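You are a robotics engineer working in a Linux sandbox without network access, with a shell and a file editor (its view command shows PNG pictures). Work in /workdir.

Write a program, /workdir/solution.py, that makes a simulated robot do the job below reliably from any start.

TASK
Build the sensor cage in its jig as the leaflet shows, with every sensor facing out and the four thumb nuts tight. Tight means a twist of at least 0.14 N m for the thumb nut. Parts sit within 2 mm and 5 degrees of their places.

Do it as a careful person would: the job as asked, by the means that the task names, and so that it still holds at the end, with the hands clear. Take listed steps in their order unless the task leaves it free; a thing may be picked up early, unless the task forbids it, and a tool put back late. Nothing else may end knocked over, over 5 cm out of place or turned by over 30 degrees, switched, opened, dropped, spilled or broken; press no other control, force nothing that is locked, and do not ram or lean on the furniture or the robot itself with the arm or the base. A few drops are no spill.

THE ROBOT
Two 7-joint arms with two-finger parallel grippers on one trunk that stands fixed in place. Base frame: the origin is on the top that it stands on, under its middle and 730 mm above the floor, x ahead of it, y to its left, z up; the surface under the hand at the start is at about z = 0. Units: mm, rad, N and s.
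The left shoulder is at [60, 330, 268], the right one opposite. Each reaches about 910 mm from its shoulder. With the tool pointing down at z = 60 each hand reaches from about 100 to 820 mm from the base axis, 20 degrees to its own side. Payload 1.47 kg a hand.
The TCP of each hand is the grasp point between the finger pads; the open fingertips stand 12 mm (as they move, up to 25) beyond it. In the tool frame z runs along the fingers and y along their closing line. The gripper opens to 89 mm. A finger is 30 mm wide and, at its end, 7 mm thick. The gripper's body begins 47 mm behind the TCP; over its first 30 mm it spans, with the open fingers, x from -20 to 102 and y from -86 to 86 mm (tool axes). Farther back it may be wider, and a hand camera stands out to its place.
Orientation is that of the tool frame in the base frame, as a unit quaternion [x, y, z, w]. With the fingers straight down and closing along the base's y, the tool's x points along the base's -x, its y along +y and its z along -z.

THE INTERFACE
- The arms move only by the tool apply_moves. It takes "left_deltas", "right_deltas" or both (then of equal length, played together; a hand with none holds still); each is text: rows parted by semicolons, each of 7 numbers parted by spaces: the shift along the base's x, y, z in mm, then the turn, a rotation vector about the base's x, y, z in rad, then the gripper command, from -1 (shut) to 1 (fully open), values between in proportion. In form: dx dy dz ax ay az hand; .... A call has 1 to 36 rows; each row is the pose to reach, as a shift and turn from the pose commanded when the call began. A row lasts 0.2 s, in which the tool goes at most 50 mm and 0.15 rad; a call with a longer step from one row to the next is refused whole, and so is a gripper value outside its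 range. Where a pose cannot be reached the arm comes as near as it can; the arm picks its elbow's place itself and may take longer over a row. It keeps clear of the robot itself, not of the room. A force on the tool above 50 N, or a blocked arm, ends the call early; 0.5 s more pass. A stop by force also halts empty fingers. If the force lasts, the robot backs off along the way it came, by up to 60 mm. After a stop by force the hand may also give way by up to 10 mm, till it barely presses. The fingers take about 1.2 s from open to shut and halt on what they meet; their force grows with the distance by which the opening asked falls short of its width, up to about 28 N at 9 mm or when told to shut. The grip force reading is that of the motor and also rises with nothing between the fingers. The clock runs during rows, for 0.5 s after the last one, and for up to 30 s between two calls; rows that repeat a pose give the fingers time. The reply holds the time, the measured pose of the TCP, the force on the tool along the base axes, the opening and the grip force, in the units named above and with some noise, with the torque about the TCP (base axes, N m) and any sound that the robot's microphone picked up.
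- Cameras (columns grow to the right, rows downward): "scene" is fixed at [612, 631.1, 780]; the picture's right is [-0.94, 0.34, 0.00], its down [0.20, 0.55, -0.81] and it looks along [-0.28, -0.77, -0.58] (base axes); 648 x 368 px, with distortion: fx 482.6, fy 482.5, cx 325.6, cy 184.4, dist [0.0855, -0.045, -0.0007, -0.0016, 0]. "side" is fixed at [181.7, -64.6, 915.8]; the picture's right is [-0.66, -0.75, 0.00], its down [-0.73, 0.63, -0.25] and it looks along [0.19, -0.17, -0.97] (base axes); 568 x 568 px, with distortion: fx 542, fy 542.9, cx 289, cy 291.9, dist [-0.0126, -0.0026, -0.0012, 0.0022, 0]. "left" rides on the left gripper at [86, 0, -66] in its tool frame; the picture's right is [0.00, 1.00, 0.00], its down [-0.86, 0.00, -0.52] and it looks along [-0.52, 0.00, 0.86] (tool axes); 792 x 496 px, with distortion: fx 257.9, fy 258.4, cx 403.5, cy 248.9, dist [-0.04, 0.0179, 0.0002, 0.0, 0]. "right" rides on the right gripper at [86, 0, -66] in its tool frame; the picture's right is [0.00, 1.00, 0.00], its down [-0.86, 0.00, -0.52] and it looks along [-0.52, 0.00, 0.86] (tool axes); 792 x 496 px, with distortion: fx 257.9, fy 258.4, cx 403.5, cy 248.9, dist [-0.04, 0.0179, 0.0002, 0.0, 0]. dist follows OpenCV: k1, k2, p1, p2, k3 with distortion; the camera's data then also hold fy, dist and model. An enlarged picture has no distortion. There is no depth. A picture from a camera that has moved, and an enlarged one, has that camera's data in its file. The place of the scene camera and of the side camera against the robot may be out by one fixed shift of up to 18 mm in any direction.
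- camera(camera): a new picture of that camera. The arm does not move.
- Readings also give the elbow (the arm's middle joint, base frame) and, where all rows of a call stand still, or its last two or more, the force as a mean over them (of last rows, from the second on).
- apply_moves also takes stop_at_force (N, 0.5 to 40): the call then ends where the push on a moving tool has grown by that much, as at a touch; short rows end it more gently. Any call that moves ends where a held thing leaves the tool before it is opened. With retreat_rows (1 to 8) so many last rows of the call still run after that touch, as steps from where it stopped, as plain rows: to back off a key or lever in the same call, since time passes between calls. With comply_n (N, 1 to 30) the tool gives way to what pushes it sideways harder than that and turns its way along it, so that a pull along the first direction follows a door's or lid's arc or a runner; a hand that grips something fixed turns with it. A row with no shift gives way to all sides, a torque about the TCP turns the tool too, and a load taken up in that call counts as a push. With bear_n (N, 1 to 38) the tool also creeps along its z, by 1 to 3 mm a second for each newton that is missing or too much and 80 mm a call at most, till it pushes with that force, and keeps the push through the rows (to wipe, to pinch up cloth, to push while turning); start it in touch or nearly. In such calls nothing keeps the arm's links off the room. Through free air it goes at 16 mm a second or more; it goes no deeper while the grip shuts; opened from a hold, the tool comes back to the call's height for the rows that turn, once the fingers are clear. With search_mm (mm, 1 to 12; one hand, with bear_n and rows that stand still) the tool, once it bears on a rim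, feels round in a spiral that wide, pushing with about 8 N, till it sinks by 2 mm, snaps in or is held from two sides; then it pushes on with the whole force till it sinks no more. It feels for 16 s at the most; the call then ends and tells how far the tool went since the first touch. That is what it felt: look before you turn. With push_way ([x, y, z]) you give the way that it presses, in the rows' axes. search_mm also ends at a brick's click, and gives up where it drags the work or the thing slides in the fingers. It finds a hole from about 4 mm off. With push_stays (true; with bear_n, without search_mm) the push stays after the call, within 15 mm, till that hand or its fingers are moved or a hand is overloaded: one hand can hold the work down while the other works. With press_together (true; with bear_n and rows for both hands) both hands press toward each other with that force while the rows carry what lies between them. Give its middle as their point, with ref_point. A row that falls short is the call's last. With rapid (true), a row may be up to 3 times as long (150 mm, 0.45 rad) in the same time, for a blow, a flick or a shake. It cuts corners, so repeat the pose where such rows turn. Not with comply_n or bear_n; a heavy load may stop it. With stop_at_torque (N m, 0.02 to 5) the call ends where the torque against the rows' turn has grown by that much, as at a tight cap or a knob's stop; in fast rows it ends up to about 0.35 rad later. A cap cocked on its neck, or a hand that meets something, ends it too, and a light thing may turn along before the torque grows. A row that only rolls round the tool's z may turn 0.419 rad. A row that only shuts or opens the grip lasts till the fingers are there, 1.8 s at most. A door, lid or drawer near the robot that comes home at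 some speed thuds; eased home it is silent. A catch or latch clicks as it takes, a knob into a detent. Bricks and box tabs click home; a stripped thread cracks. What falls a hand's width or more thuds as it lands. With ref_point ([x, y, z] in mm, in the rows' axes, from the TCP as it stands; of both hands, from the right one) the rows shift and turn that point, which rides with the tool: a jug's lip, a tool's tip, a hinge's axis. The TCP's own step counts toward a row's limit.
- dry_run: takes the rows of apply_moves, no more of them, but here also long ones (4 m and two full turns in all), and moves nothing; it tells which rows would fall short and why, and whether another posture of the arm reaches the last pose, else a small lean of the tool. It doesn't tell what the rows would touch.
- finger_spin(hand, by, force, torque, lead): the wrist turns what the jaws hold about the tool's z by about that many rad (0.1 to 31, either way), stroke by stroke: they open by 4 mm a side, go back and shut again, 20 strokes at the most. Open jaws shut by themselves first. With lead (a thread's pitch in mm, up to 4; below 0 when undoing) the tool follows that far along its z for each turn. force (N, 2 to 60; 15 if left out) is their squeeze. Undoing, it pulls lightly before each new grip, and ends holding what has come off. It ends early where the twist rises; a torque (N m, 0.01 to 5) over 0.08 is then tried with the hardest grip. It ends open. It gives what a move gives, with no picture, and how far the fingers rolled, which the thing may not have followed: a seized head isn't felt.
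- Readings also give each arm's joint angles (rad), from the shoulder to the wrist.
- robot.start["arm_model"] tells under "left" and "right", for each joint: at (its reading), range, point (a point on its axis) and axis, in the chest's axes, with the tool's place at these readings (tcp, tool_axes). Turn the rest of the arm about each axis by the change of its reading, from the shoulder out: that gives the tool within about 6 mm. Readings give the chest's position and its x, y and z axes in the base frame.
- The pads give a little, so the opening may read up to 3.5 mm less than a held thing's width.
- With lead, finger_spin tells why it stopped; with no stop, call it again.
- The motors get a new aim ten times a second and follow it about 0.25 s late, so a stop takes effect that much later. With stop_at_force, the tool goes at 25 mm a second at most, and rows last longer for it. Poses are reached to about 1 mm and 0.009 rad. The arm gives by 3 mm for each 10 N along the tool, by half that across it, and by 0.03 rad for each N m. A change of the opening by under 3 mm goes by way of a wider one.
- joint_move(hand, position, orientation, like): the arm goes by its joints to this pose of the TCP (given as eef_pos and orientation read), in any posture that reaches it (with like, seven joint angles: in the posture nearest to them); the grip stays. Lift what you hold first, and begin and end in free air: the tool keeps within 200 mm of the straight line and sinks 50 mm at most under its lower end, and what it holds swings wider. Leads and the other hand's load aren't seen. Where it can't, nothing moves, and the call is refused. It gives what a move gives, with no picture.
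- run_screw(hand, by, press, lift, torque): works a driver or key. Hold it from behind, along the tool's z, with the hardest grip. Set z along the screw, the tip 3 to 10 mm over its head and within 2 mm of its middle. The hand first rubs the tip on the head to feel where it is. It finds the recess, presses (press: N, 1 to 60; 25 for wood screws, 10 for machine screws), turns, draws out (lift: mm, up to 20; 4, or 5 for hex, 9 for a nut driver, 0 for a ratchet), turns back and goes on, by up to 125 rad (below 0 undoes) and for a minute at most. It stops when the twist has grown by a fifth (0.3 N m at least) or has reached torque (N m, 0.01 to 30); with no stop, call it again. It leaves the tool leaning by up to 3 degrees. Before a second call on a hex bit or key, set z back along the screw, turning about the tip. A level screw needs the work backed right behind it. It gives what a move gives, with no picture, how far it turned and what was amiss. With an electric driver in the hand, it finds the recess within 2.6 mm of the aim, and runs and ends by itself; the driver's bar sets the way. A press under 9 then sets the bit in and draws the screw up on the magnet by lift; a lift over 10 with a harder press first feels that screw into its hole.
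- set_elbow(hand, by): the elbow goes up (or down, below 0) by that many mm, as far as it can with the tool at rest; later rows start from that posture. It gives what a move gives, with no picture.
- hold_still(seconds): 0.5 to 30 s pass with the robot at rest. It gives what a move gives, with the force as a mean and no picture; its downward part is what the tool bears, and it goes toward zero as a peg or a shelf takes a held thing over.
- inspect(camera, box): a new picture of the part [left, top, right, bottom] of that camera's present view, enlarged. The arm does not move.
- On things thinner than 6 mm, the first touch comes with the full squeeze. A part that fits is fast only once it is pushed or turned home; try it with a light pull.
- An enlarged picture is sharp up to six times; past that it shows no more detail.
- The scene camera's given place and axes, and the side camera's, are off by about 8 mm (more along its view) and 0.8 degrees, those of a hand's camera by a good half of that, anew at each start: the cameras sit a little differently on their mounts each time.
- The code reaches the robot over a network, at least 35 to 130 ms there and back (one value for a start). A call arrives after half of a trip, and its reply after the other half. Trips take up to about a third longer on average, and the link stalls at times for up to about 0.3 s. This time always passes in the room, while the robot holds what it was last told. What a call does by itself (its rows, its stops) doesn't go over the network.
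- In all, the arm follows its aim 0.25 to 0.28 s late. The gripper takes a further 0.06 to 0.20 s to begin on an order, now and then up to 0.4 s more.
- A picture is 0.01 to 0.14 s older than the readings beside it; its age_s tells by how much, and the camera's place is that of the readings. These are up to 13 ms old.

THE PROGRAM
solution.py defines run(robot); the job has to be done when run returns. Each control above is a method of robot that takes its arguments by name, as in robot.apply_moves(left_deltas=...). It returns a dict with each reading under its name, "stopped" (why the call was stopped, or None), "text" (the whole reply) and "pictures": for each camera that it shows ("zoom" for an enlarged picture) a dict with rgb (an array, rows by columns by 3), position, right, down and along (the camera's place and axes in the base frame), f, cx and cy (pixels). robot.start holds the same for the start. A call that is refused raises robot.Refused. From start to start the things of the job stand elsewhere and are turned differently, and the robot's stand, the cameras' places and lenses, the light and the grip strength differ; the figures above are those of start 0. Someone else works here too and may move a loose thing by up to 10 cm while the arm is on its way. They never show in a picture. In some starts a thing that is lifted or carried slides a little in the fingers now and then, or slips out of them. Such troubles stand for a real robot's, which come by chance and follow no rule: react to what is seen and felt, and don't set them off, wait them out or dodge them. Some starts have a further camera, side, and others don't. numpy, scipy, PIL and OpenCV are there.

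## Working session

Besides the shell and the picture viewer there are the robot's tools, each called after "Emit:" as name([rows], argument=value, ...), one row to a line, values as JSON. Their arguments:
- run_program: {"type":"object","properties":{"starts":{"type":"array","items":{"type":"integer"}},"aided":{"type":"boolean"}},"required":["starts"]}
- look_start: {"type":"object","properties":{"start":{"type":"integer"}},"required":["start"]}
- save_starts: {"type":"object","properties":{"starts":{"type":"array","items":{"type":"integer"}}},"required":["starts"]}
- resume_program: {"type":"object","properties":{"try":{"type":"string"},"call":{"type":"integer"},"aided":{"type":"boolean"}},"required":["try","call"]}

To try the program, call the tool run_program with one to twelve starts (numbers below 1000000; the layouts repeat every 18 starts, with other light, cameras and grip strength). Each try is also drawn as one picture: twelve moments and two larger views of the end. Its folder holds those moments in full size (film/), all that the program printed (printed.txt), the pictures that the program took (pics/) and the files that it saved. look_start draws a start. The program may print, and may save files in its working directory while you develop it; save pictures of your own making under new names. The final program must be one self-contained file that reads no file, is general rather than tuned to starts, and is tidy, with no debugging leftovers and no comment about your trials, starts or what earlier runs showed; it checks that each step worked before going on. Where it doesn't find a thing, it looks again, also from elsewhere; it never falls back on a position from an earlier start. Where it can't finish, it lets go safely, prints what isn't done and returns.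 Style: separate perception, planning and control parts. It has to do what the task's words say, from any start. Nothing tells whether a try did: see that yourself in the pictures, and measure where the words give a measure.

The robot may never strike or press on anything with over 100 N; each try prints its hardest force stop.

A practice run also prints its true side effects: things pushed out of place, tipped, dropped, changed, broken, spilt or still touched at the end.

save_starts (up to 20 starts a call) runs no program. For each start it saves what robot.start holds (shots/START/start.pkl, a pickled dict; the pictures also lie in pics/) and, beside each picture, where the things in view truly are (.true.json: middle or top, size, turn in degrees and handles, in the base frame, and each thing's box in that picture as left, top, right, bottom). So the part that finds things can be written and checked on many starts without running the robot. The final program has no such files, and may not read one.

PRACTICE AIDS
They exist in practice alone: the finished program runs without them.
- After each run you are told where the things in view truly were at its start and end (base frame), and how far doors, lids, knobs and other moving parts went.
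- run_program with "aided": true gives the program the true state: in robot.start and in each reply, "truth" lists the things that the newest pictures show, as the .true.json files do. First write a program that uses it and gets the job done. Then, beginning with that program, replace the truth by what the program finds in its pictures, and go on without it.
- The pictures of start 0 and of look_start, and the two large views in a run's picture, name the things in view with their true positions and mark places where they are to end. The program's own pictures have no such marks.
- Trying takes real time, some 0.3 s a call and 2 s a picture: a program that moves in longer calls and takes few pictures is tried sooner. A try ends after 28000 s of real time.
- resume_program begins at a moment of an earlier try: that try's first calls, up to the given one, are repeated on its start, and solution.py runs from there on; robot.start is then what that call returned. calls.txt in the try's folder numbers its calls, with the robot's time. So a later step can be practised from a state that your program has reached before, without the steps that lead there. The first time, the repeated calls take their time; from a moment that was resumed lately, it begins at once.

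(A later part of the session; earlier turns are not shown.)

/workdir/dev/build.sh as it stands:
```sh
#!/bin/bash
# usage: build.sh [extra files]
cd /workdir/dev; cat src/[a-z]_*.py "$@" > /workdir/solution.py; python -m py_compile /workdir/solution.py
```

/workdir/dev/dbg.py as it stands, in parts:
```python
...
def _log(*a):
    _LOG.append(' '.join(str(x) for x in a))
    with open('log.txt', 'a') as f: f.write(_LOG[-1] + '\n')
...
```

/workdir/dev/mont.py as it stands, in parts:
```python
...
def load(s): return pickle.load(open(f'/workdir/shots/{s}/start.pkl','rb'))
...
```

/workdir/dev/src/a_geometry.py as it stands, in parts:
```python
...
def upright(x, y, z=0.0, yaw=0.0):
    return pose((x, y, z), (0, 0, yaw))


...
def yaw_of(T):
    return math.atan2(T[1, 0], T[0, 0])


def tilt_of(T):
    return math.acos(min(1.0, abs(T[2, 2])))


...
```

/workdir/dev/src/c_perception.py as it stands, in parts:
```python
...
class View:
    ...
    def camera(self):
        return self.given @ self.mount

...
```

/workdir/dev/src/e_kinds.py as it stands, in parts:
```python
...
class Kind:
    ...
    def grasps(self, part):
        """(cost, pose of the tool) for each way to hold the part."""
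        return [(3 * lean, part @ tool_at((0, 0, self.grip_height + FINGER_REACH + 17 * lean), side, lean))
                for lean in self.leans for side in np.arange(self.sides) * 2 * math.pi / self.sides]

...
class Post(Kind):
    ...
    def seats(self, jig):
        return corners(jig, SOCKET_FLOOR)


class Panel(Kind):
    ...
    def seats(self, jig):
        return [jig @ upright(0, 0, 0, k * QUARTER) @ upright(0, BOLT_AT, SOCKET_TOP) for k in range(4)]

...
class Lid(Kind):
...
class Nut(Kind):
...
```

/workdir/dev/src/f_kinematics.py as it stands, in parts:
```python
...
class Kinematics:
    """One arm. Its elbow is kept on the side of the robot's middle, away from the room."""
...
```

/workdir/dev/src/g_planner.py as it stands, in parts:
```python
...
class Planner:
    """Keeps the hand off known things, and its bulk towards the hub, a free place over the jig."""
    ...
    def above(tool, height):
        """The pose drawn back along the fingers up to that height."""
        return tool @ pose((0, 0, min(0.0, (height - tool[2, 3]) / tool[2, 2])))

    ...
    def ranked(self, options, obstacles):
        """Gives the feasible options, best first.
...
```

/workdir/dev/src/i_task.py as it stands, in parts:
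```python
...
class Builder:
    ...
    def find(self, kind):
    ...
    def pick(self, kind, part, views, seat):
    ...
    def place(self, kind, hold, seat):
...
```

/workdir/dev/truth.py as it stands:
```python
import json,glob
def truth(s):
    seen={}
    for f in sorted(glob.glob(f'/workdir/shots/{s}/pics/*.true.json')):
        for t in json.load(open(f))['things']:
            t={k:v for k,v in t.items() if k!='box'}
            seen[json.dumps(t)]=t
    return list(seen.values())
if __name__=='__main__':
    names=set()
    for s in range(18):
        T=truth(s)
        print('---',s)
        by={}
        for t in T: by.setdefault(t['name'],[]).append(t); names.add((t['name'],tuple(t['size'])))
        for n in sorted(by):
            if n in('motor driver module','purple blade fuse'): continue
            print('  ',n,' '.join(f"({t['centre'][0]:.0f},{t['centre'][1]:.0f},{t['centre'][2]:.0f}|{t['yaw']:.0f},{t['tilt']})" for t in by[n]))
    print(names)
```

```bash
cd /workdir; cat dev/src/f_kinematics.py dev/src/g_planner.py dev/src/h_control.py
```

```text
# ======================================================================================
# Planning: postures of the arm
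# ======================================================================================

def tool_at(position, side, lean=0.0):
    """Fingers down, the camera towards the bearing `side`, and the hand leaning that way."""
    return upright(*position, side) @ pose(rotvec=(0, lean, 0)) @ pose(rotvec=(math.pi, 0, 0))


class Kinematics:
    """One arm. Its elbow is kept on the side of the robot's middle, away from the room."""

    def __init__(self, start, name):
        model = start['arm_model'][name]
        self.rest, self.limits = np.array(model['at']), np.array(model['range'])
        chest = pose(start['chest position'])
        chest[:3, :3] = np.transpose(start['chest axes'])
        self.axes, self.points = unit(np.array(model['axis']) @ chest[:3, :3].T), apply(chest, model['point'])
        self.tool = pose(model['tcp'])
        self.tool[:3, :3] = np.transpose(model['tool_axes'])
        self.tool = chest @ self.tool
        self.shoulder = self.points[0]
        self.inward = -np.sign(self.shoulder[1])

    def forward(self, angles):
        """The tool's pose, the joints' axes and a point on each."""
        T, axes, points = np.eye(4), [], []
        for axis, point, turn in zip(self.axes, self.points, angles - self.rest):
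            axes.append(T[:3, :3] @ axis)
            points.append(apply(T, point))
            joint = pose(rotvec=axis * turn)
            joint[:3, 3] = point - joint[:3, :3] @ point
            T = T @ joint
        return T @ self.tool, np.array(axes), np.array(points)

    def solve(self, target, swivel, flipped):
        """Joint angles for a pose of the tool with the third joint at `swivel`, or None.

        A flipped wrist reaches closer to the arm's own column.
        """
        reach = target[:3, 3] - self.shoulder
        bearing = math.atan2(reach[1], reach[0]) * self.axes[0, 2]
        wrist = (-math.pi, -1.1) if flipped else (0, 1.1)
        angles, free = np.array([bearing - swivel, -0.2, swivel, 2.2, *wrist, 0]), [0, 1, 3, 4, 5, 6]
        angles[6] = rotvec_of(inverse(self.forward(angles)[0]) @ target)[2] * (self.axes[6] @ self.tool[:3, 2])
        for _ in range(15):
            tool, axes, points = self.forward(angles)
            miss = np.r_[target[:3, 3] - tool[:3, 3], 200 * rotvec_of(target @ inverse(tool))]
            if np.abs(miss).max() < 0.5:
                angles[[4, 6]] = wrap(angles[[4, 6]])
                return angles if self.room(angles).min() > 0.03 else None
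            jacobian = np.vstack([np.cross(axes, tool[:3, 3] - points).T, 200 * axes.T])
            step = np.linalg.lstsq(jacobian[:, free], miss, rcond=1e-3)[0]
            angles[free] += step / max(1.0, np.abs(step).max() / 0.5)
        return None

    def room(self, angles):
        """How far each joint is from the nearer end of its range."""
        return np.minimum(angles - self.limits[:, 0], self.limits[:, 1] - angles)

    def strain(self, angles):
        inside = (self.forward(angles)[2][3, 1] - self.shoulder[1]) * self.inward
        elbow = (inside - np.clip(inside, 50, 110)) / 45
        return elbow ** 2 + 0.7 * angles[2] ** 2 + 25 * np.sum(np.clip(0.25 - self.room(angles), 0, 1) ** 2)

    def posture(self, target, flipped=False):
        """The easiest joint angles for a pose of the tool, or None."""
        swivels = np.arange(0.3, 1.4, 0.15) if flipped else np.arange(-0.6, 1.3, 0.3)
        options = [self.solve(target, swivel, flipped) for swivel in swivels]
        options = [angles for angles in options if angles is not None and (angles[4] < -2) == flipped]
        return min(options, key=self.strain, default=None)

    def radius(self, point):
        return float(np.linalg.norm((point - self.shoulder)[:2]))

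    def outward(self, point, radius):
        """The point, pushed away from the column to at least that radius."""
        push = max(0.0, radius / self.radius(point) - 1)
        return point + push * (point - self.shoulder) * (1, 1, 0)


def is_flipped(angles):
    return angles[5] < 0


# ======================================================================================
# Planning: choosing among poses of the hand
# ======================================================================================

CLEAR_HEIGHT = 150.0    # above everything on the bench


class Planner:
    """Keeps the hand off known things, and its bulk towards the hub, a free place over the jig."""

    def __init__(self, kinematics):
        self.kinematics = kinematics
        self.column = cone(*kinematics.shoulder[:2], 0, 330, 62, 62, sides=16)
        self.hub = kinematics.shoulder * (1, 1, 0) + (280, 100 * kinematics.inward, 0)
        self.fingers = Shape(finger_solids(30, LIGHT), 8).points
        self.palm = Shape(palm_solids(), 10).points

    def risk(self, tool, obstacles):
        """The cost of having the hand at this pose; infinite where it would hit something."""
        points = apply(tool, np.vstack([self.fingers, self.palm]))
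        cost = 0.0
        for solid, berth in [(self.column, 40.0)] + [(solid, 12.0) for solid in obstacles]:
            clearance = solid.distance(points).min()
            cost += math.inf if clearance < 1 else 2 * max(0.0, 1 - clearance / berth) ** 2
        camera = apply(tool, CAMERA_ON_TOOL[:3, 3])
        return cost + (max(0.0, np.linalg.norm((camera - self.hub)[:2]) - 150) / 90) ** 2

    @staticmethod
    def above(tool, height):
        """The pose drawn back along the fingers up to that height."""
        return tool @ pose((0, 0, min(0.0, (height - tool[2, 3]) / tool[2, 2])))

    def approach(self, poses):
        """(strain, joint angles at the first pose) for going through the poses without a change of posture."""
        best = (math.inf, None)
        for flipped in (False, True):
            postures = []
            while len(postures) < len(poses) and all(angles is not None for angles in postures):
                postures.append(self.kinematics.posture(poses[len(postures)], flipped))
            if any(angles is None for angles in postures) or np.ptp([angles[6] for angles in postures]) > 3:
                continue
            strain = max(self.kinematics.strain(angles) for angles in postures) + 1.0 * flipped
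            best = min(best, (strain, postures[0]), key=lambda option: option[0])
            if strain < 1:
                break
        return best

    def ranked(self, options, obstacles):
        """Gives the feasible options, best first.

        An option is (cost, visits, payload), and a visit the poses gone through at one place.
        Yields the payload with the joint angles in which its first visit begins.
        """
        waiting = [(cost + sum(self.risk(visit[-1], obstacles) for visit in visits), visits, payload)
                   for cost, visits, payload in options]
        waiting = sorted((option for option in waiting if option[0] < math.inf), key=lambda option: -option[0])
        ready = []
        while waiting or ready:
            if ready and (not waiting or ready[-1][0] < waiting[-1][0] + 0.6):
                yield ready.pop()[1:]
                continue
            cost, visits, payload = waiting.pop()
            approaches = [self.approach(visit) for visit in visits]
            cost += sum(strain for strain, _ in approaches)
            if cost < math.inf:
                ready = sorted(ready + [(cost, payload, approaches[0][1])], key=lambda option: -option[0])

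    def route(self, start, goal):
        """Postures to go through. Wide turns of the wrist are made at the hub."""
        arm = self.kinematics
        flips = is_flipped(start) != is_flipped(goal)
        ends = [arm.forward(angles)[0][:3, 3] for angles in (start, goal)]
        roomy = all(arm.radius(end) > 270 and np.linalg.norm((end - self.hub)[:2]) < 130 for end in ends)
        if not flips and (roomy or abs(goal[6] - start[6]) < 1.0):
            return []
        first, last = (np.r_[self.at_hub(is_flipped(angles))[:6], angles[6]] for angles in (start, goal))
        return list(np.linspace(first, last, 6 if flips else 2))

    def at_hub(self, flipped):
        arm, place = self.kinematics, self.hub + (0, 0, 260)
        if flipped:
            place[:2] = arm.shoulder[:2] + 250 * unit((place - arm.shoulder)[:2])
        return arm.posture(tool_at(place, QUARTER * arm.inward), flipped)


# ======================================================================================
# Control
# ======================================================================================

def between(start, end, share):
    T = pose(rotvec=rotvec_of(end @ inverse(start)) * share) @ start
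    T[:3, 3] = start[:3, 3] + (end[:3, 3] - start[:3, 3]) * share
    return T


class Hand:
    """One arm with its gripper. `aim` is the pose commanded, `pose` the one measured."""

    MOST_ROWS = 36

    def __init__(self, robot, name):
        self.robot, self.name = robot, name
        self.kinematics = Kinematics(robot.start, name)
        self.command = 1.0
        self.note(robot.start)

    def note(self, reply, aim=None):
        """Takes over the readings of a reply."""
        def reading(key):
            return np.array(reply[f'{self.name}_{key}'], float)

        self.reply = reply
        self.pose = pose(reading('eef_pos'), Rotation.from_quat(reading('orientation')).as_rotvec())
        self.aim = self.pose if aim is None or reply['stopped'] else aim
        self.angles, self.opening = reading('joint angles'), float(reading('width'))
        self.force = reading('mean force' if f'{self.name}_mean force' in reply else 'contact_force')
        self.torque, self.stopped = reading('ft_torque'), reply['stopped']

    def rows(self, poses):
        rows = [[*(T[:3, 3] - self.aim[:3, 3]), *rotvec_of(T @ inverse(self.aim)), self.command] for T in poses]
        return {f'{self.name}_deltas': '; '.join(' '.join(f'{value:.4f}' for value in row) for row in rows)}

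    def follow(self, poses, **options):
        """Goes through the poses, one a row. Tells whether nothing stopped it."""
        for first in range(0, len(poses), self.MOST_ROWS):
            part = poses[first:first + self.MOST_ROWS]
            self.note(self.robot.apply_moves(**self.rows(part), **options), part[-1])
            if self.stopped:
                return False
        return True

    def line(self, target, step):
        count = math.ceil(max(np.linalg.norm(target[:3, 3] - self.aim[:3, 3]) / step,
                              np.linalg.norm(rotvec_of(target @ inverse(self.aim))) / 0.13, 1))
        return [between(self.aim, target, (k + 1) / count) for k in range(count)]

    def move(self, target, step=30.0, **options):
        return self.follow(self.line(target, step) + [target], **options)

    def can_reach(self, *poses):
        return 'every row is in reach' in self.robot.dry_run(**self.rows(poses))['text']

    def swing(self, target, angles):
        """Goes by the joints."""
        reply = self.robot.joint_move(hand=self.name, position=[float(v) for v in target[:3, 3]],
                                      orientation=[float(v) for v in Rotation.from_matrix(target[:3, :3]).as_quat()],
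                                      like=[float(v) for v in angles])
        self.note(reply, target)

    def grip(self, opening):
        self.command = opening / 44.5 - 1
        self.follow([self.aim] * 3)
```

```bash
cd /workdir; cat dev/src/i_task.py dev/dbg.py dev/lib.py dev/lg dev/m.py
```

```text
# ======================================================================================
# The job
# ======================================================================================

class Builder:
    def __init__(self, robot):
        self.robot = robot
        self.hand, self.idle_hand = Hand(robot, 'right'), Hand(robot, 'left')
        self.eye, self.planner = Eye(robot, self.hand), Planner(self.hand.kinematics)
        self.kinds = [Post(), Panel(), Lid(), Nut()]
        self.jig, self.top = None, None
        self.loose = {kind: None for kind in self.kinds}
        self.fitted = {kind: [] for kind in self.kinds}
        self.hang = FINGER_REACH

    # ---------------------------------------------------------------- getting about

    @property
    def height(self):
        return CLEAR_HEIGHT + self.hang

    def travel(self, target, angles):
        hand = self.hand
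        if hand.pose[2, 3] < self.height - 3:
            hand.move(self.planner.above(hand.aim, self.height))
        for waypoint in self.planner.route(hand.angles, angles):
            hand.swing(hand.kinematics.forward(waypoint)[0], waypoint)
        hand.swing(target, angles)
        if hand.stopped:
            raise Trouble(f'the arm was stopped: {hand.stopped}')

    def go_to(self, target):
        """Tells whether the hand got to that pose in free air."""
        angles = self.planner.approach([target])[1]
        if angles is None:
            return False
        try:
            self.travel(target, angles)
        except self.robot.Refused:
            return False
        return True

    def obstacles(self, but=None):
        solids = [box(-72, 72, -72, 72, 0, 9).moved(self.jig), box(-55, 55, -55, 55, 0, BOLT_TOP).moved(self.jig)]
        for kind, parts in self.loose.items():
            solids += [solid for part in parts or () if but is None or gap(part, but) > 16
                       for solid in placed(kind.stand_in, part)]
        return solids

    def scenery(self, but):
        known = [(kind, part) for kind in self.kinds for part in (self.loose[kind] or []) + self.fitted[kind]]
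        return [solid for kind, part in known if 16 < gap(part, but) < 130 for solid in placed(kind.stand_in, part)]

    # ---------------------------------------------------------------- looking round

    def get_ready(self):
        left, right = self.idle_hand, self.hand
        rest = tool_at(left.kinematics.shoulder * (1, 1, 0) + (290, -30, 330), math.pi - 0.5)
        left.swing(rest, left.kinematics.posture(rest))
        right.grip(4)
        angles = right.kinematics.posture(tool_at((*self.planner.hub[:2], 320), QUARTER))
        angles[6] = right.angles[6]
        right.swing(right.kinematics.forward(angles)[0], angles)

    def ring(self, centre, height, bearings):
        """Takes the hand over a place, with the camera at each bearing from straight out."""
        reach = centre - self.hand.kinematics.shoulder
        for bearing in sorted(bearings, key=lambda bearing: bearing * np.sign(self.hand.angles[6])):
            if self.go_to(tool_at((*centre[:2], height), math.atan2(reach[1], reach[0]) + bearing)):
                yield bearing

    def survey(self):
        views = [self.eye.wide() for _ in self.ring(self.planner.hub, 310, np.arange(-2.5, 2.6, 1.0))]
        self.top = TopView(views, self.planner.hub[:2] - (420, 340), self.planner.hub[:2] + (280, 360), 2.0)
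        self.loose = {kind: None for kind in self.kinds}
        return views

    def find_jig(self):
        eye, arm = self.eye, self.hand.kinematics
        hub = self.planner.hub
        score, x, y, _ = search_jig(TopView([eye.wide()], hub[:2] - 300, hub[:2] + 300, 2.0))[0]
        centre = np.array([x, y, 0])
        self.planner.hub = arm.outward(centre, 300)
        views = self.survey()
        found = [search_jig(TopView([view], centre[:2] - 110, centre[:2] + 110, 1.5))[0] for view in views]
        seen = [(view, upright(x, y, 0, wrap(yaw, QUARTER))) for view, (score, x, y, yaw) in zip(views, found) if score > 0.15]
        wide, sightings = zip(*seen)
        self.jig, eye.mount, support = calibrate(wide, sightings[0], eye.mount, (4, 3, 2, 1.5), sightings)
        outline = apply(self.jig, list(itertools.product((-56, 56), (-56, 56), (SOCKET_FLOOR, BOLT_TOP))))
        close = []
        for height, bearings in ((260, (-1, 1)), (175, (-2, 0, 2))):
            close += [eye.close(outline) for _ in self.ring(arm.outward(self.jig[:3, 3], 240), height, bearings)]
        self.jig, eye.mount, support = calibrate(close, self.jig, eye.mount, (2, 1, 0.6, 0.4))
        for view in views:
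            view.mount = eye.mount

    # ---------------------------------------------------------------- picking

    def grasp_plans(self, kind, part, seat=None):
        options = []
        for cost, grasp in kind.grasps(part):
            visits = [[self.planner.above(grasp, self.height), grasp]]
            options.append((cost, visits, grasp))
        return self.planner.ranked(options, self.obstacles(part))

    def examine(self, kind, guess):
        plan = next(self.grasp_plans(kind, guess), None)
        if plan is None:
            return None
        top = self.planner.above(plan[0], self.height)
        views = []
        for turn in (-kind.look_turn, kind.look_turn):
            if self.go_to(top @ upright(0, 0, 0, turn)):
                views.append(self.eye.close(kind.bounds(guess, kind.slack + 4)))
        scenery = self.scenery(guess)
        part = scan(views, kind.shape, kind.variants(guess), kind.slack, 1.2, scenery)
        part, support = fit(views, kind.shape, part, kind.spread, (2.5, 1.5, 1, 0.6), scenery)
        if isinstance(kind, Panel) and sensor_evidence(views, part) < 0:
            part = part @ upright(0, 0, 0, math.pi)
        return (part, views) if support > 0.4 else None

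    def find(self, kind):
        if self.loose[kind] is None:
            self.loose[kind] = [guess for guess in kind.guesses(self.top) if gap(guess, self.jig) > 80]
        guesses = self.loose[kind]
        while guesses:
            found = self.examine(kind, guesses[0])
            guesses.pop(0)
            if found:
                return found
        raise Trouble(f'no {kind.name} found')

    def pick(self, kind, part, views, seat):
        hand = self.hand
        grasp, angles = next(self.grasp_plans(kind, part, seat))
        hold = inverse(grasp) @ part
        self.travel(self.planner.above(grasp, self.height), angles)
        hand.command = kind.opening / 44.5 - 1
        top = apply(part, kind.shape.points)[:, 2].max()
        hand.move(self.planner.above(grasp, top + FINGER_REACH + 28))
        views = views + [self.eye.close(kind.bounds(part, 6))]
        part, support = fit(views, kind.shape, part, np.array(kind.spread) / 2, (1.5, 1, 0.6), self.scenery(part))
        grasp = part @ inverse(hold)
        if isinstance(kind, (Post, Panel)):
            grasp = tool_at(grasp[:3, 3], yaw_of(grasp))
            grasp[:3, 3] = apply(part, (0, 0, kind.grip_height + 12)) + (0, 0, FINGER_REACH - 12)
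        hand.move(self.planner.above(grasp, top + FINGER_REACH + 8))
        hand.move(grasp, 4, stop_at_force=6)
        hand.grip(0)
        hold = inverse(hand.pose) @ part
        hold[1, 3] = 0
        if isinstance(kind, (Post, Panel)):
            hold[:3, :3] = np.round(hold[:3, :3])
        self.hang = max(FINGER_REACH, apply(hold, kind.shape.points)[:, 2].max())
        hand.move(raised(hand.aim, 20), 4)
        hand.move(self.planner.above(hand.aim, self.height))
        self.in_hand(kind, hold)
        return hold

    def in_hand(self, kind, hold):
        part = self.hand.pose @ hold
        view = self.eye.close(kind.bounds(part, 6))
        part = view.tool @ hold
        fit([view], kind.shape, part, (1, 1, 1, 0.02, 0.02, 0.02), (2, 1, 0.6))

    # ---------------------------------------------------------------- placing

    def place(self, kind, hold, seat):
        hand = self.hand
        goals = [seating @ inverse(hold) for seating in kind.seatings(seat)]
        options = [(0, [[raised(goal, self.height - goal[2, 3]), goal]], goal) for goal in goals]
        goal, angles = next(self.planner.ranked(options, []))
        self.travel(raised(goal, self.height - goal[2, 3]), angles)
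        hand.move(raised(goal, kind.entry + 12))
        self.in_hand(kind, hold)
        hand.move(raised(goal, kind.entry + 3), 4)
        for offset in [(0, 0), (0, 0.6), (0, -0.6), (0.8, 0), (-0.8, 0), (0, 1.2), (0, -1.2)]:
            aim = goal @ pose((*offset, 0))
            hand.move(raised(aim, kind.entry + 2), 2)
            hand.move(raised(aim, kind.entry - 6), 0.7, stop_at_force=5)
            if isinstance(kind, Nut) or hand.pose[2, 3] - goal[2, 3] < kind.entry - 4:
                break
        if isinstance(kind, Nut):
            self.in_hand(kind, hold)
            for _ in range(4):
                reply = self.robot.finger_spin(hand=hand.name, by=31, force=15, torque=0.22, lead=THREAD_PITCH)
                hand.note(reply)
                self.eye.close(kind.bounds(seat, 12))
                if 'twist' in reply['text'].split('time:')[0] and 'no stop' not in reply['text']:
                    break
        else:
            if kind.entry > 20:
                hand.move(raised(goal, 8), 4, stop_at_force=12)
            hand.move(raised(goal, -4), 1, stop_at_force=10)
            hand.follow([hand.aim] * 3)
        hand.grip(kind.opening)
        self.hang = FINGER_REACH
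        hand.move(raised(hand.aim, self.height - hand.aim[2, 3]))
        view = self.eye.close(kind.bounds(seat, 10))
        part, support = fit([view], kind.shape, seat, (1, 1, 2, 0.01, 0.01, 0.04), (2, 1, 0.6), self.scenery(seat))
        self.fitted[kind].append(part)

    def build(self):
        self.get_ready()
        self.find_jig()
        for kind in self.kinds:
            for seat in kind.seats(self.jig):
                part, views = self.find(kind)
                self.place(kind, self.pick(kind, part, views, seat), seat)


def run(robot):
    Builder(robot).build()


# ---------------------------------------------------------------- dev only
import time as _time, pickle as _pickle, sys as _sys, traceback as _tb
np.set_printoptions(precision=2, suppress=True, linewidth=220)
_LOG = []
_N = [0]
def _log(*a):
    _LOG.append(' '.join(str(x) for x in a))
    with open('log.txt', 'a') as f: f.write(_LOG[-1] + '\n')
def _p(T):
    return f'{T[:3,3]} yaw {math.degrees(yaw_of(T)):.1f} up {np.degrees(T[:2,2]*np.sign(T[2,2]))}'
def _who():
    return '>'.join(f.name for f in _tb.extract_stack()[:-2] if f.name in _NAMES)
_NAMES = {n for n in dir(Builder) if not n.startswith('__')} - {'build'}
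class _Spy:
    def __init__(s, robot): s._r = robot; s.start = robot.start; s.Refused = robot.Refused
    def __getattr__(s, name):
        def call(**kw):
            opts = {k: v for k, v in kw.items() if not k.endswith('deltas') and k not in ('hand', 'camera', 'orientation', 'like', 'position')}
            try: r = getattr(s._r, name)(**kw)
            except s._r.Refused as e:
                _log('--', name, 'REFUSED', _who(), e, np.array(kw.get('position', 0)), np.array(kw.get('like', 0))); raise
            _N[0] += 1
            if name == 'dry_run': _log(_N[0], name, r['text'][:200]); return r
            if name in ('camera', 'inspect'):
                for p in r['pictures'].values(): p['n'] = _N[0]
                _log(_N[0], name, _who()); return r
            f = r.get('right_mean force', r['right_contact_force'])
            head = r['text'].split('time:')[0].strip().replace('\n', ' ')[:400]
            extra = [l for l in r['text'].split('\n') if 'sound' in l.lower() or 'heard' in l.lower()]
            _log(_N[0], f"{r['time']:.0f}s", name[:5], _who(), opts or '', np.array(r['right_eef_pos']), 'F', np.array(f), 'T', np.array(r['right_ft_torque']),
                 'w', r['right_width'], r['right_grasp_force'], 'el', int(r['right_elbow'][1]), np.array(r['right_joint angles']) if name == 'joint_move' else '', r['stopped'] or '', head, *extra)
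            return r
        return call
_View = View.__init__
def _vi(s, picture, *a): _View(s, picture, *a); s.n = picture.get('n', 0)
View.__init__ = _vi
def _overlay(view, shape, T, scenery):
    im = view.rgb[:, :, ::-1].astype(np.float32); im = (255 * (im / 255) ** 0.7).astype(np.uint8).copy()
    m = EdgeMatch(view, shape, T, view.camera, 0.6, scenery)
    if len(m.points):
        for a, w, k in zip(view.project(apply(T, m.points)), m.weights, np.abs(m.misfit(T, view.camera))):
            cv2.circle(im, tuple(np.round(a).astype(int)), 2, (0, 255, 0) if w > .1 and k < .3 else (0, 0, 255), -1)
    return im
_fit = fit; _K = [0]
def fit(views, shape, guess, spread, reaches, scenery=()):
    T, sup = _fit(views, shape, guess, spread, reaches, scenery)
    D = inverse(guess) @ T; _K[0] += 1
    name = {id(POST): 'post', id(PANEL): 'panel', id(LID): 'lid', id(NUT): 'nut', id(JIG): 'jig'}.get(id(shape), 'other')
    _log('   FIT', _K[0], name, _who(), [v.n for v in views], _p(T), 'moved', D[:3, 3], np.degrees(rotvec_of(D)), f'sup {sup:.2f}')
    cv2.imwrite(f'fit{_K[0]:03d}.jpg', np.hstack([_overlay(v, shape, T, scenery)[:496] for v in views[-3:]]), [cv2.IMWRITE_JPEG_QUALITY, 80])
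    return T, sup
_cal = calibrate
def calibrate(views, *a):
    J, M, sup = _cal(views, *a)
    _log('   CAL', len(views), _p(J), 'mount', M[:3, 3], np.degrees(rotvec_of(M)), f'sup {sup:.2f}')
    _pickle.dump((J, M), open('cal.pkl', 'wb'))
    return J, M, sup
_se = sensor_evidence
def sensor_evidence(views, panel):
    e = _se(views, panel); _log('   SENSOR', round(float(e), 3)); return e
_Trouble = Trouble.__init__
def _ti(s, *a): _Trouble(s, *a); _log('   TROUBLE', _who(), *a)
Trouble.__init__ = _ti
_run = run
def run(robot):
    t = _time.time()
    try: _run(_Spy(robot))
    except Exception:
        _log(_tb.format_exc()); print(_tb.format_exc()[-400:])
    print('real', round(_time.time() - t), 's; troubles', sum('TROUBLE' in l for l in _LOG))
import glob, json, sys, time, pickle
_src=''.join(open(f).read() for f in sorted(glob.glob('/workdir/dev/src/[a-z]_*.py')))
exec(compile(_src,'src','exec'))
sys.path.insert(0,'/workdir/dev')
from truth import truth
from vis import loadpic, sheet
np.set_printoptions(precision=2,suppress=True,linewidth=170)
JIGS={s:(336,-150) for s in range(18)}
JIGS.update({0:(336,-250),8:(336,-350),10:(336,-350),11:(286,-300),12:(286,-300),13:(236,-350),17:(336,-250)})
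def overlay(view,shape,T,reach=1,scenery=(),scale=1,gain=1):
    im=cv2.resize(np.clip(view.rgb[:,:,::-1]*float(gain),0,255).astype(np.uint8),None,fx=scale,fy=scale,interpolation=cv2.INTER_CUBIC)
    m=EdgeMatch(view,shape,T,view.camera,reach,scenery)
    uv=view.project(apply(T,m.points)); e=np.abs(m.misfit(T,view.camera))
    for a,w,k in zip(uv,m.weights,e):
        cv2.circle(im,tuple(np.round((a+.5)*scale-.5).astype(int)),1,(0,255,0) if w>.1 and k<.3 else (0,0,255),-1)
    return im
#!/bin/bash
# usage: lg run_dir from to [extra exclude]
awk -v a=$2 -v b=$3 '/^[0-9]/{n=$1} n>=a&&n<=b' /workdir/runs/$1/log.txt | grep -v " inspect \| camera ${4:+\|$4}" | sed -E 's/ +/ /g; s/\[ /[/g; s/ \]/]/g; s/; the commanded pose.*//; s/\(right hand\): the force on the tool changed by as much as was asked/F/; s/\{.stop_at_force.: ([0-9.]+)\}/sf\1/; s/>go_to>travel//' | cut -c1-${W:-200}
#!/usr/bin/env python3
# usage: m.py cols scale files...
import sys,cv2,numpy as np,os
cols=int(sys.argv[1]); sc=float(sys.argv[2]); T=[]
for f in sys.argv[3:]:
    im=cv2.imread(f)
    if sc!=1: im=cv2.resize(im,None,fx=sc,fy=sc,interpolation=cv2.INTER_AREA)
    cv2.putText(im,os.path.basename(f)[:-4],(5,16),0,0.5,(0,255,255),1)
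    T.append(im)
h=max(t.shape[0] for t in T); w=max(t.shape[1] for t in T)
T=[np.pad(t,((0,h-t.shape[0]),(0,w-t.shape[1]),(0,0))) for t in T]
while len(T)%cols: T.append(np.zeros_like(T[0]))
cv2.imwrite('/workdir/dev/v.png',np.vstack([np.hstack(T[i:i+cols]) for i in range(0,len(T),cols)]))
```

```bash
cd /workdir; python dev/m.py 2 1 shots/4/pics/000_scene.png shots/13/pics/000_scene.png shots/4/pics/000_right.png shots/13/pics/000_right.png 2>&1 || ls shots/4 shots/4/pics; cat dev/truth.py; ls runs runs/010_start4 | head -60
```

```text
import json,glob
def truth(s):
    seen={}
    for f in sorted(glob.glob(f'/workdir/shots/{s}/pics/*.true.json')):
        for t in json.load(open(f))['things']:
            t={k:v for k,v in t.items() if k!='box'}
            seen[json.dumps(t)]=t
    return list(seen.values())
if __name__=='__main__':
    names=set()
    for s in range(18):
        T=truth(s)
        print('---',s)
        by={}
        for t in T: by.setdefault(t['name'],[]).append(t); names.add((t['name'],tuple(t['size'])))
        for n in sorted(by):
            if n in('motor driver module','purple blade fuse'): continue
            print('  ',n,' '.join(f"({t['centre'][0]:.0f},{t['centre'][1]:.0f},{t['centre'][2]:.0f}|{t['yaw']:.0f},{t['tilt']})" for t in by[n]))
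    print(names)
runs:
002_start4
003_start4
004_start4
005_start4
006_start4
007_start11
008_start0
008_start1
008_start10
008_start2
008_start22
008_start23
008_start24
008_start25
008_start26
008_start27
008_start29
008_start3
009_start13
010_start13
010_start4

runs/010_start4:
cal.pkl
calls.txt
film
film.png
fit001.jpg
fit002.jpg
fit003.jpg
fit004.jpg
fit005.jpg
fit006.jpg
fit007.jpg
fit008.jpg
fit009.jpg
fit010.jpg
fit011.jpg
fit012.jpg
fit013.jpg
fit014.jpg
fit015.jpg
fit016.jpg
fit017.jpg
fit018.jpg
fit019.jpg
fit020.jpg
fit021.jpg
fit022.jpg
fit023.jpg
fit024.jpg
fit025.jpg
fit026.jpg
fit027.jpg
fit028.jpg
fit029.jpg
fit030.jpg
fit031.jpg
fit032.jpg
```

View /workdir/dev/v.png

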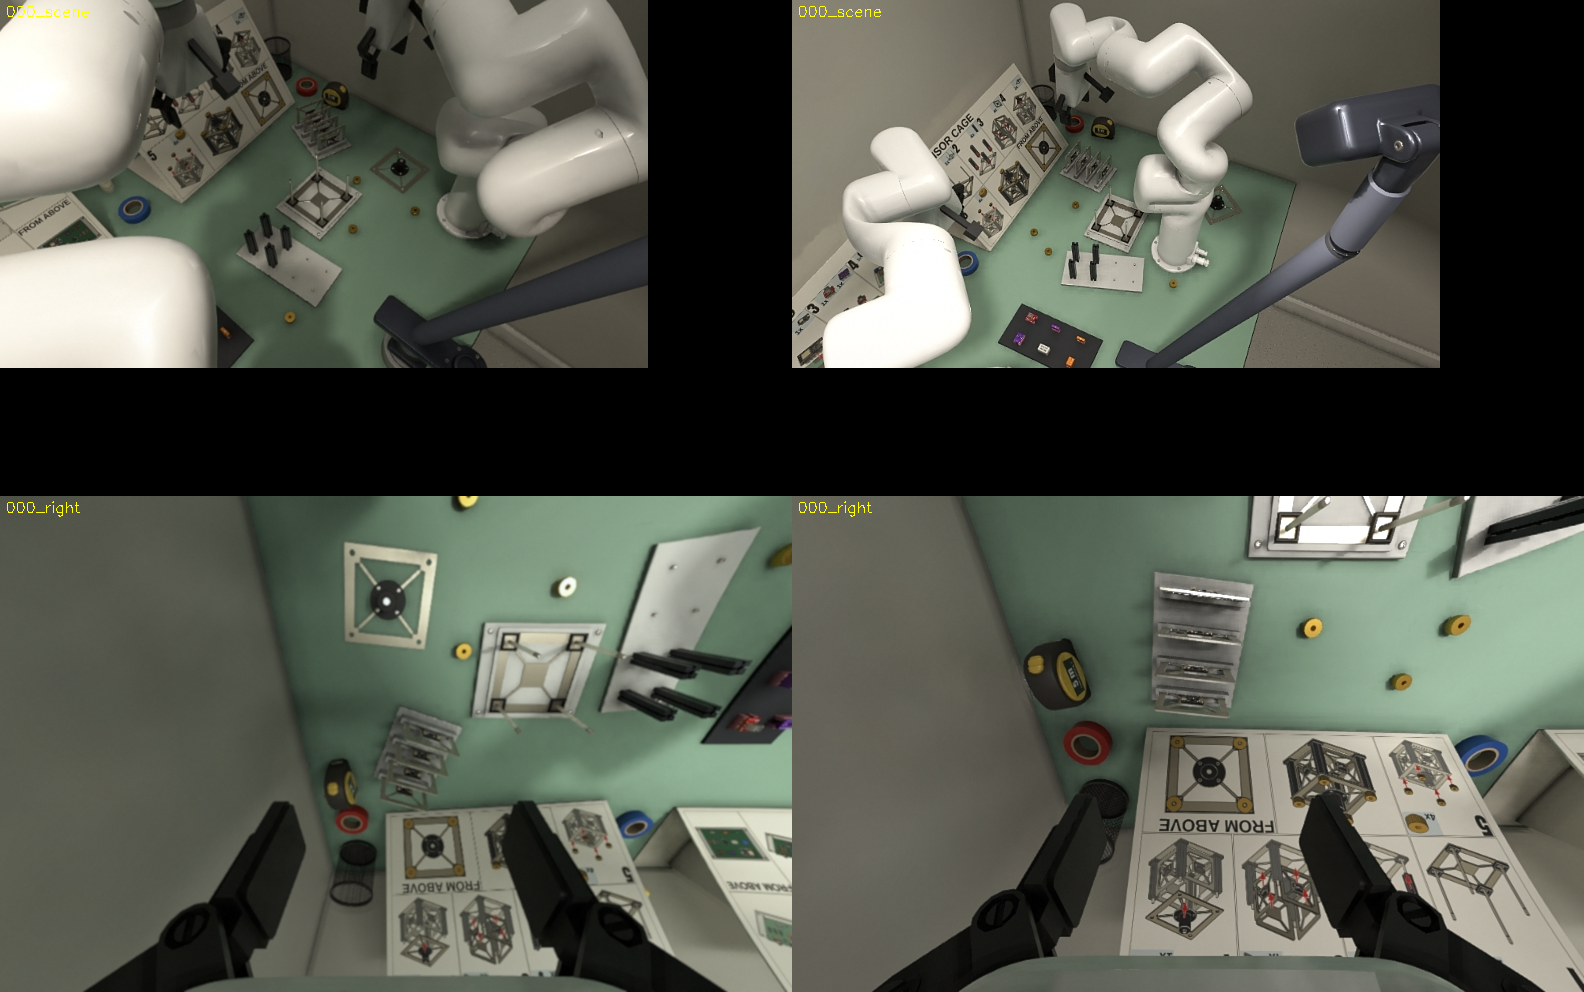

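```bash
cd /workdir; dev/lg 010_start4 262 290; tail -25 runs/010_start4/calls.txt | cut -c1-150; python -c "
import sys; sys.path.insert(0,'dev')
from truth import truth
for t in truth(4): print(t['name'],t['centre'],t['size'],t['yaw'])
"
```

```text
262 484s apply pick [410.3 -291.5 102.7] F [-0.3 0.7 -0.8] T [0. 0.01 -0.03] w 1.6 22.4 el -295 
263 486s apply pick [409.8 -291.8 227.9] F [0.5 -1. 0.] T [0.01 0. 0.03] w 1.6 23.1 el -265 
 FIT 38 panel pick>in_hand [264] [408.77 -291.8 149.57] yaw 70.3 up [0.16 -0.02] moved [0.04 0.15 -0.] [-0.1 0. 0.07] sup 0.89
265 488s joint place>travel [335.9 -149.4 260.3] F [0.3 0. -0.1] T [0. -0.01 -0.02] w 1.6 23.1 el -280 [-0.16 -0.63 0.6 2.41 0.35 1.29 -1.32] 
266 492s joint place>travel [336.3 -149.8 260.7] F [-0.4 -0.9 0.3] T [-0.03 0.02 0.01] w 2.1 23.0 el -278 [-0.17 -0.63 0.61 2.4 0.36 1.3 1.85] 
267 493s joint place>travel [380. -149.7 228.2] F [-0.9 0.2 0.6] T [0.02 0.02 0.02] w 2.1 23.4 el -287 [-0.15 -0.42 0.6 2.38 0.26 1.13 1.86] 
268 495s apply place [379.7 -147.9 175.5] F [0.5 -0.6 0.4] T [0. -0.02 0.01] w 2.1 22.5 el -290 
 FIT 39 panel place>in_hand [269] [379.21 -148.02 97.42] yaw -90.2 up [0.37 -0.12] moved [-0.08 0.18 0.07] [-0.3 -0.03 -0.21] sup 0.90
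270 496s apply place [379.2 -149.7 167.5] F [-0.1 0.8 -0.1] T [-0.04 0.02 0.02] w 2.1 22.9 el -290 
271 498s apply place [379.1 -149.8 166.5] F [0. -0.3 0.2] T [-0.01 0.02 0.02] w 2.1 22.9 el -287 
272 501s apply place sf5 [379.5 -149.6 158.9] F [-0.2 0.2 -0.9] T [0. -0.02 0.02] w 2.1 23.3 el -289 
273 505s apply place sf12 [379.9 -149.9 101.5] F [0.2 -0.1 0.5] T [0.02 -0.01 -0.01] w 2.1 23.0 el -295 
274 508s apply place sf10 [380. -149.4 95.3] F [-0.8 -0.6 1.1] T [0.02 0.01 0.02] w 2.1 23.4 el -295 stopped in row 12 F
275 509s apply place [379.9 -149.3 95.2] F [-0.18 -0.13 0.44] T [0.01 -0.02 0.01] w 2.1 22.3 el -295 
276 511s apply place [379.6 -148.7 95.1] F [-0.24 0.14 0.34] T [-0.03 0. 0.01] w 16.0 0.0 el -295 
277 512s apply place [380. -148.8 175.6] F [-0.4 0.7 0.4] T [0. -0.02 0.] w 16.0 0.1 el -288 
 FIT 40 panel place [278] [379.3 -149.62 15.5] yaw -89.4 up [0.01 0.] moved [-0. 0.01 0.] [-0.01 -0. 0.39] sup 0.99
279 519s joint find>examine [336.3 -150.3 260.4] F [-0.3 -0.9 0.8] T [0. -0.01 0.] w 16.0 0.1 el -277 [-0.15 -0.62 0.59 2.4 0.35 1.29 1.88] 
280 521s joint find>examine [336.1 -150.3 260.2] F [0.3 0. 0.3] T [-0.02 0.02 0.01] w 16.0 0.0 el -276 [-0.16 -0.62 0.6 2.4 0.35 1.29 0.26] 
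281 523s joint find>examine [254.6 -382.4 185.6] F [-0.1 0.9 -0.4] T [-0.08 0.01 0.04] w 16.0 0.0 el -215 [-0.59 -0.91 0.07 2.85 0.28 1.33 0.23] stopped (right hand): the force on the tool passed its 
 TROUBLE find>examine the arm was stopped: stopped (right hand): the force on the tool passed its limit at 55 N (the readings are from after the stop)
Traceback (most recent call last):
 File "solution.py", line 1325, in run
 try: _run(_Spy(robot))
 ~~~~^^^^^^^^^^^^^
 File "solution.py", line 1256, in run
 Builder(robot).build()
 ~~~~~~~~~~~~~~~~~~~~^^
 File "solution.py", line 1251, in build
 part, views = self.find(kind)
 ~~~~~~~~~^^^^^^
 File "solution.py", line 1170, in find
 found = self.examine(kind, guesses[0])
 File "solution.py", line 1156, in examine
 if self.go_to(top @ upright(0, 0, 0, turn)):
 ~~~~~~~~~~^^^^^^^^^^^^^^^^^^^^^^^^^^^^^^
 File "solution.py", line 1081, in go_to
 self.travel(target, angles)
 ~~~~~~~~~~~^^^^^^^^^^^^^^^^
 File "solution.py", line 1073, in travel
 raise Trouble(f'the arm was stopped: {hand.stopped}')
<run_path>.Trouble: the arm was stopped: stopped (right hand): the force on the tool passed its limit at 55 N (the readings are from after the stop)

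257 476.1 s apply_moves
258 476.2 s inspect
259 477.7 s apply_moves
260 479.9 s apply_moves
261 482.0 s apply_moves
262 483.9 s apply_moves
263 485.7 s apply_moves
264 485.9 s inspect
265 487.8 s joint_move
266 492.2 s joint_move
267 493.3 s joint_move
268 494.6 s apply_moves
269 494.7 s inspect
270 496.4 s apply_moves
271 497.5 s apply_moves
272 500.7 s apply_moves
273 504.6 s apply_moves
274 507.7 s apply_moves
275 509.0 s apply_moves
276 510.6 s apply_moves
277 512.1 s apply_moves
278 512.2 s inspect
279 518.7 s joint_move
280 521.3 s joint_move
281 523.0 s joint_move
corner post [307.0, 34.0, 46.0] [15.0, 15.0, 76.0] -85.0
sensor panel [413.0, -292.0, 41.0] [79.0, 7.0, 70.0] -110.0
corner post [311.0, -14.0, 46.0] [15.0, 15.0, 76.0] -85.0
sensor panel [447.0, -304.0, 41.0] [79.0, 7.0, 70.0] -110.0
corner post [359.0, 38.0, 46.0] [15.0, 15.0, 76.0] -85.0
sensor panel [481.0, -317.0, 41.0] [79.0, 7.0, 70.0] -110.0
corner post [363.0, -10.0, 46.0] [15.0, 15.0, 76.0] -85.0
sensor panel [515.0, -329.0, 41.0] [79.0, 7.0, 70.0] -110.0
slip ring panel [246.0, -350.0, 17.0] [106.0, 106.0, 34.0] -96.0
thumb nut [231.0, -138.0, 6.0] [20.0, 19.0, 12.0] -45.0
thumb nut [304.0, -252.0, 6.0] [20.0, 19.0, 12.0] -82.0
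thumb nut [206.0, 92.0, 6.0] [20.0, 19.0, 12.0] -110.0
thumb nut [150.0, -265.0, 6.0] [20.0, 19.0, 12.0] -156.0
panel rack [467.0, -312.0, 10.0] [104.0, 140.0, 20.0] -110.0
cage base [336.0, -150.0, 52.0] [110.0, 110.0, 87.0] -90.0
tape measure [516.0, -435.0, 33.0] [72.0, 32.0, 67.0] -170.0
```

```bash
cd /workdir/dev; python - <<'E'
import pickle,numpy as np
s=pickle.load(open('/workdir/shots/4/start.pkl','rb'))
print([k for k in s]); 
J,M=pickle.load(open('/workdir/runs/010_start4/cal.pkl','rb'))
open('x2.py','w').write(f'''
_ARM={s['arm_model']!r}
_J=np.array({J.tolist()}); _M=np.array({M.tolist()})
def _x(robot):
    _log([k for k in robot.start])
    st=dict(robot.start); st.setdefault('arm_model',_ARM)
    st['pictures']=robot.camera(camera='right')['pictures']
    robot.start=st
    b=Builder(robot); b.hand.command=16/44.5-1
    b.jig,b.eye.mount=_J,_M; b.planner.hub=_J[:3,3].copy()
    post,panel,lid,nut=b.kinds
    Lid.look_turn=0.35; Nut.look_turn=0.5
    b.loose[lid]=[upright(246,-350,0,math.radians(-96))]
    b.loose[nut]=[upright(231,-138),upright(304,-252),upright(150,-265),upright(206,92)]
    for kind in (lid,nut):
        for seat in kind.seats(b.jig)[:2]:
            part,views=b.find(kind)
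            b.place(kind,b.pick(kind,part,views,seat),seat)
_run=_x
''')
E
./build.sh dbg.py x2.py; python - <<'E'
import sys; sys.path.insert(0,'/workdir/dev')
from lib import *
s=pickle.load(open('/workdir/shots/4/start.pkl','rb'))
K=Kinematics(s,'right'); P=Planner(K); P.hub=np.array([336,-150,0.])
lid=Lid(); part=upright(246,-350,0,math.radians(-96))
opts=[(c,[[P.above(g,175),g]],g) for c,g in lid.grasps(part)]
for k,(g,a) in zip(range(4),P.ranked(opts,[])): print(g[:3,3],math.degrees(yaw_of(g)),tilt_of(g),a)
E
```

```text
['stopped', 'text', 'time', 'left_eef_pos', 'left_orientation', 'left_contact_force', 'left_ft_torque', 'left_width', 'left_grasp_force', 'left_joint angles', 'left_elbow', 'right_eef_pos', 'right_orientation', 'right_contact_force', 'right_ft_torque', 'right_width', 'right_grasp_force', 'right_joint angles', 'right_elbow', 'chest position', 'chest axes', 'pictures', 'arm_model']
[ 246.  -350.    38.1] 38.99999999999999 0.30000000000000016 [-0.14 -0.65  0.3   2.72  0.01  1.3  -0.61]
[ 246.  -350.    38.1] 16.499999999999996 0.3000000000000005 [-0.28 -0.58  0.3   2.67  0.06  1.31 -0.37]
[ 246.  -350.    38.1] -6.000000000000009 0.30000000000000016 [-0.43 -0.55  0.3   2.65  0.13  1.33 -0.14]
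[ 246.  -350.    38.1] 61.49999999999999 0.30000000000000016 [-0.34 -0.89  0.6   2.8   0.2   1.31 -1.11]
```

Emit:
resume_program(try="010_start4", call=277)

```text
start 4: the program ran to its end; ended at 992 s after 101 calls; force stops 0; side effects: none; picture: runs/011_start4/film.png
truly, at the start (base frame, mm): corner post middle [307.0, 34.0, 46.0], turned -85.0 degrees; sensor panel middle [413.0, -292.0, 41.0], turned -110.0 degrees; corner post middle [311.0, -14.0, 46.0], turned -85.0 degrees; sensor panel middle [447.0, -304.0, 41.0], turned -110.0 degrees; corner post middle [359.0, 38.0, 46.0], turned -85.0 degrees; sensor panel middle [481.0, -317.0, 41.0], turned -110.0 degrees; corner post middle [363.0, -10.0, 46.0], turned -85.0 degrees; sensor panel middle [515.0, -329.0, 41.0], turned -110.0 degrees; slip ring panel middle [246.0, -350.0, 17.0], turned -96.0 degrees; thumb nut middle [231.0, -138.0, 6.0], turned -45.0 degrees; thumb nut middle [304.0, -252.0, 6.0], turned -82.0 degrees; thumb nut middle [206.0, 92.0, 6.0], turned -110.0 degrees; thumb nut middle [150.0, -265.0, 6.0], turned -156.0 degrees; panel rack middle [467.0, -312.0, 10.0], turned -110.0 degrees; cage base middle [336.0, -150.0, 52.0], turned -90.0 degrees; tape measure middle [516.0, -435.0, 33.0], turned -170.0 degrees
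truly, at the end (base frame, mm): corner post middle [292.0, -105.0, 48.0], turned -91.0 degrees; sensor panel middle [382.0, -151.0, 50.0], turned 89.0 degrees; corner post middle [291.0, -194.0, 48.0], turned 0.0 degrees; sensor panel middle [335.0, -197.0, 50.0], turned 0.0 degrees; corner post middle [331.0, -158.0, 48.0], turned -122.0 degrees; sensor panel middle [289.0, -150.0, 50.0], turned -91.0 degrees; corner post middle [380.0, -194.0, 48.0], turned 90.0 degrees; sensor panel middle [337.0, -106.0, 50.0], turned 175.0 degrees; slip ring panel middle [336.0, -149.0, 103.0], turned -90.0 degrees; thumb nut middle [380.0, -106.0, 93.0], turned -78.0 degrees; thumb nut middle [292.0, -106.0, 94.0], turned 6.0 degrees; thumb nut middle [206.0, 92.0, 6.0], turned -110.0 degrees; thumb nut middle [150.0, -265.0, 6.0], turned -156.0 degrees; cage base middle [336.0, -150.0, 52.0], turned -90.0 degrees; peg board middle [285.0, 7.0, 12.0], turned -85.0 degrees; voltage regulator middle [341.0, 242.0, 20.0], turned 0.0 degrees
real 631 s; troubles 0
```

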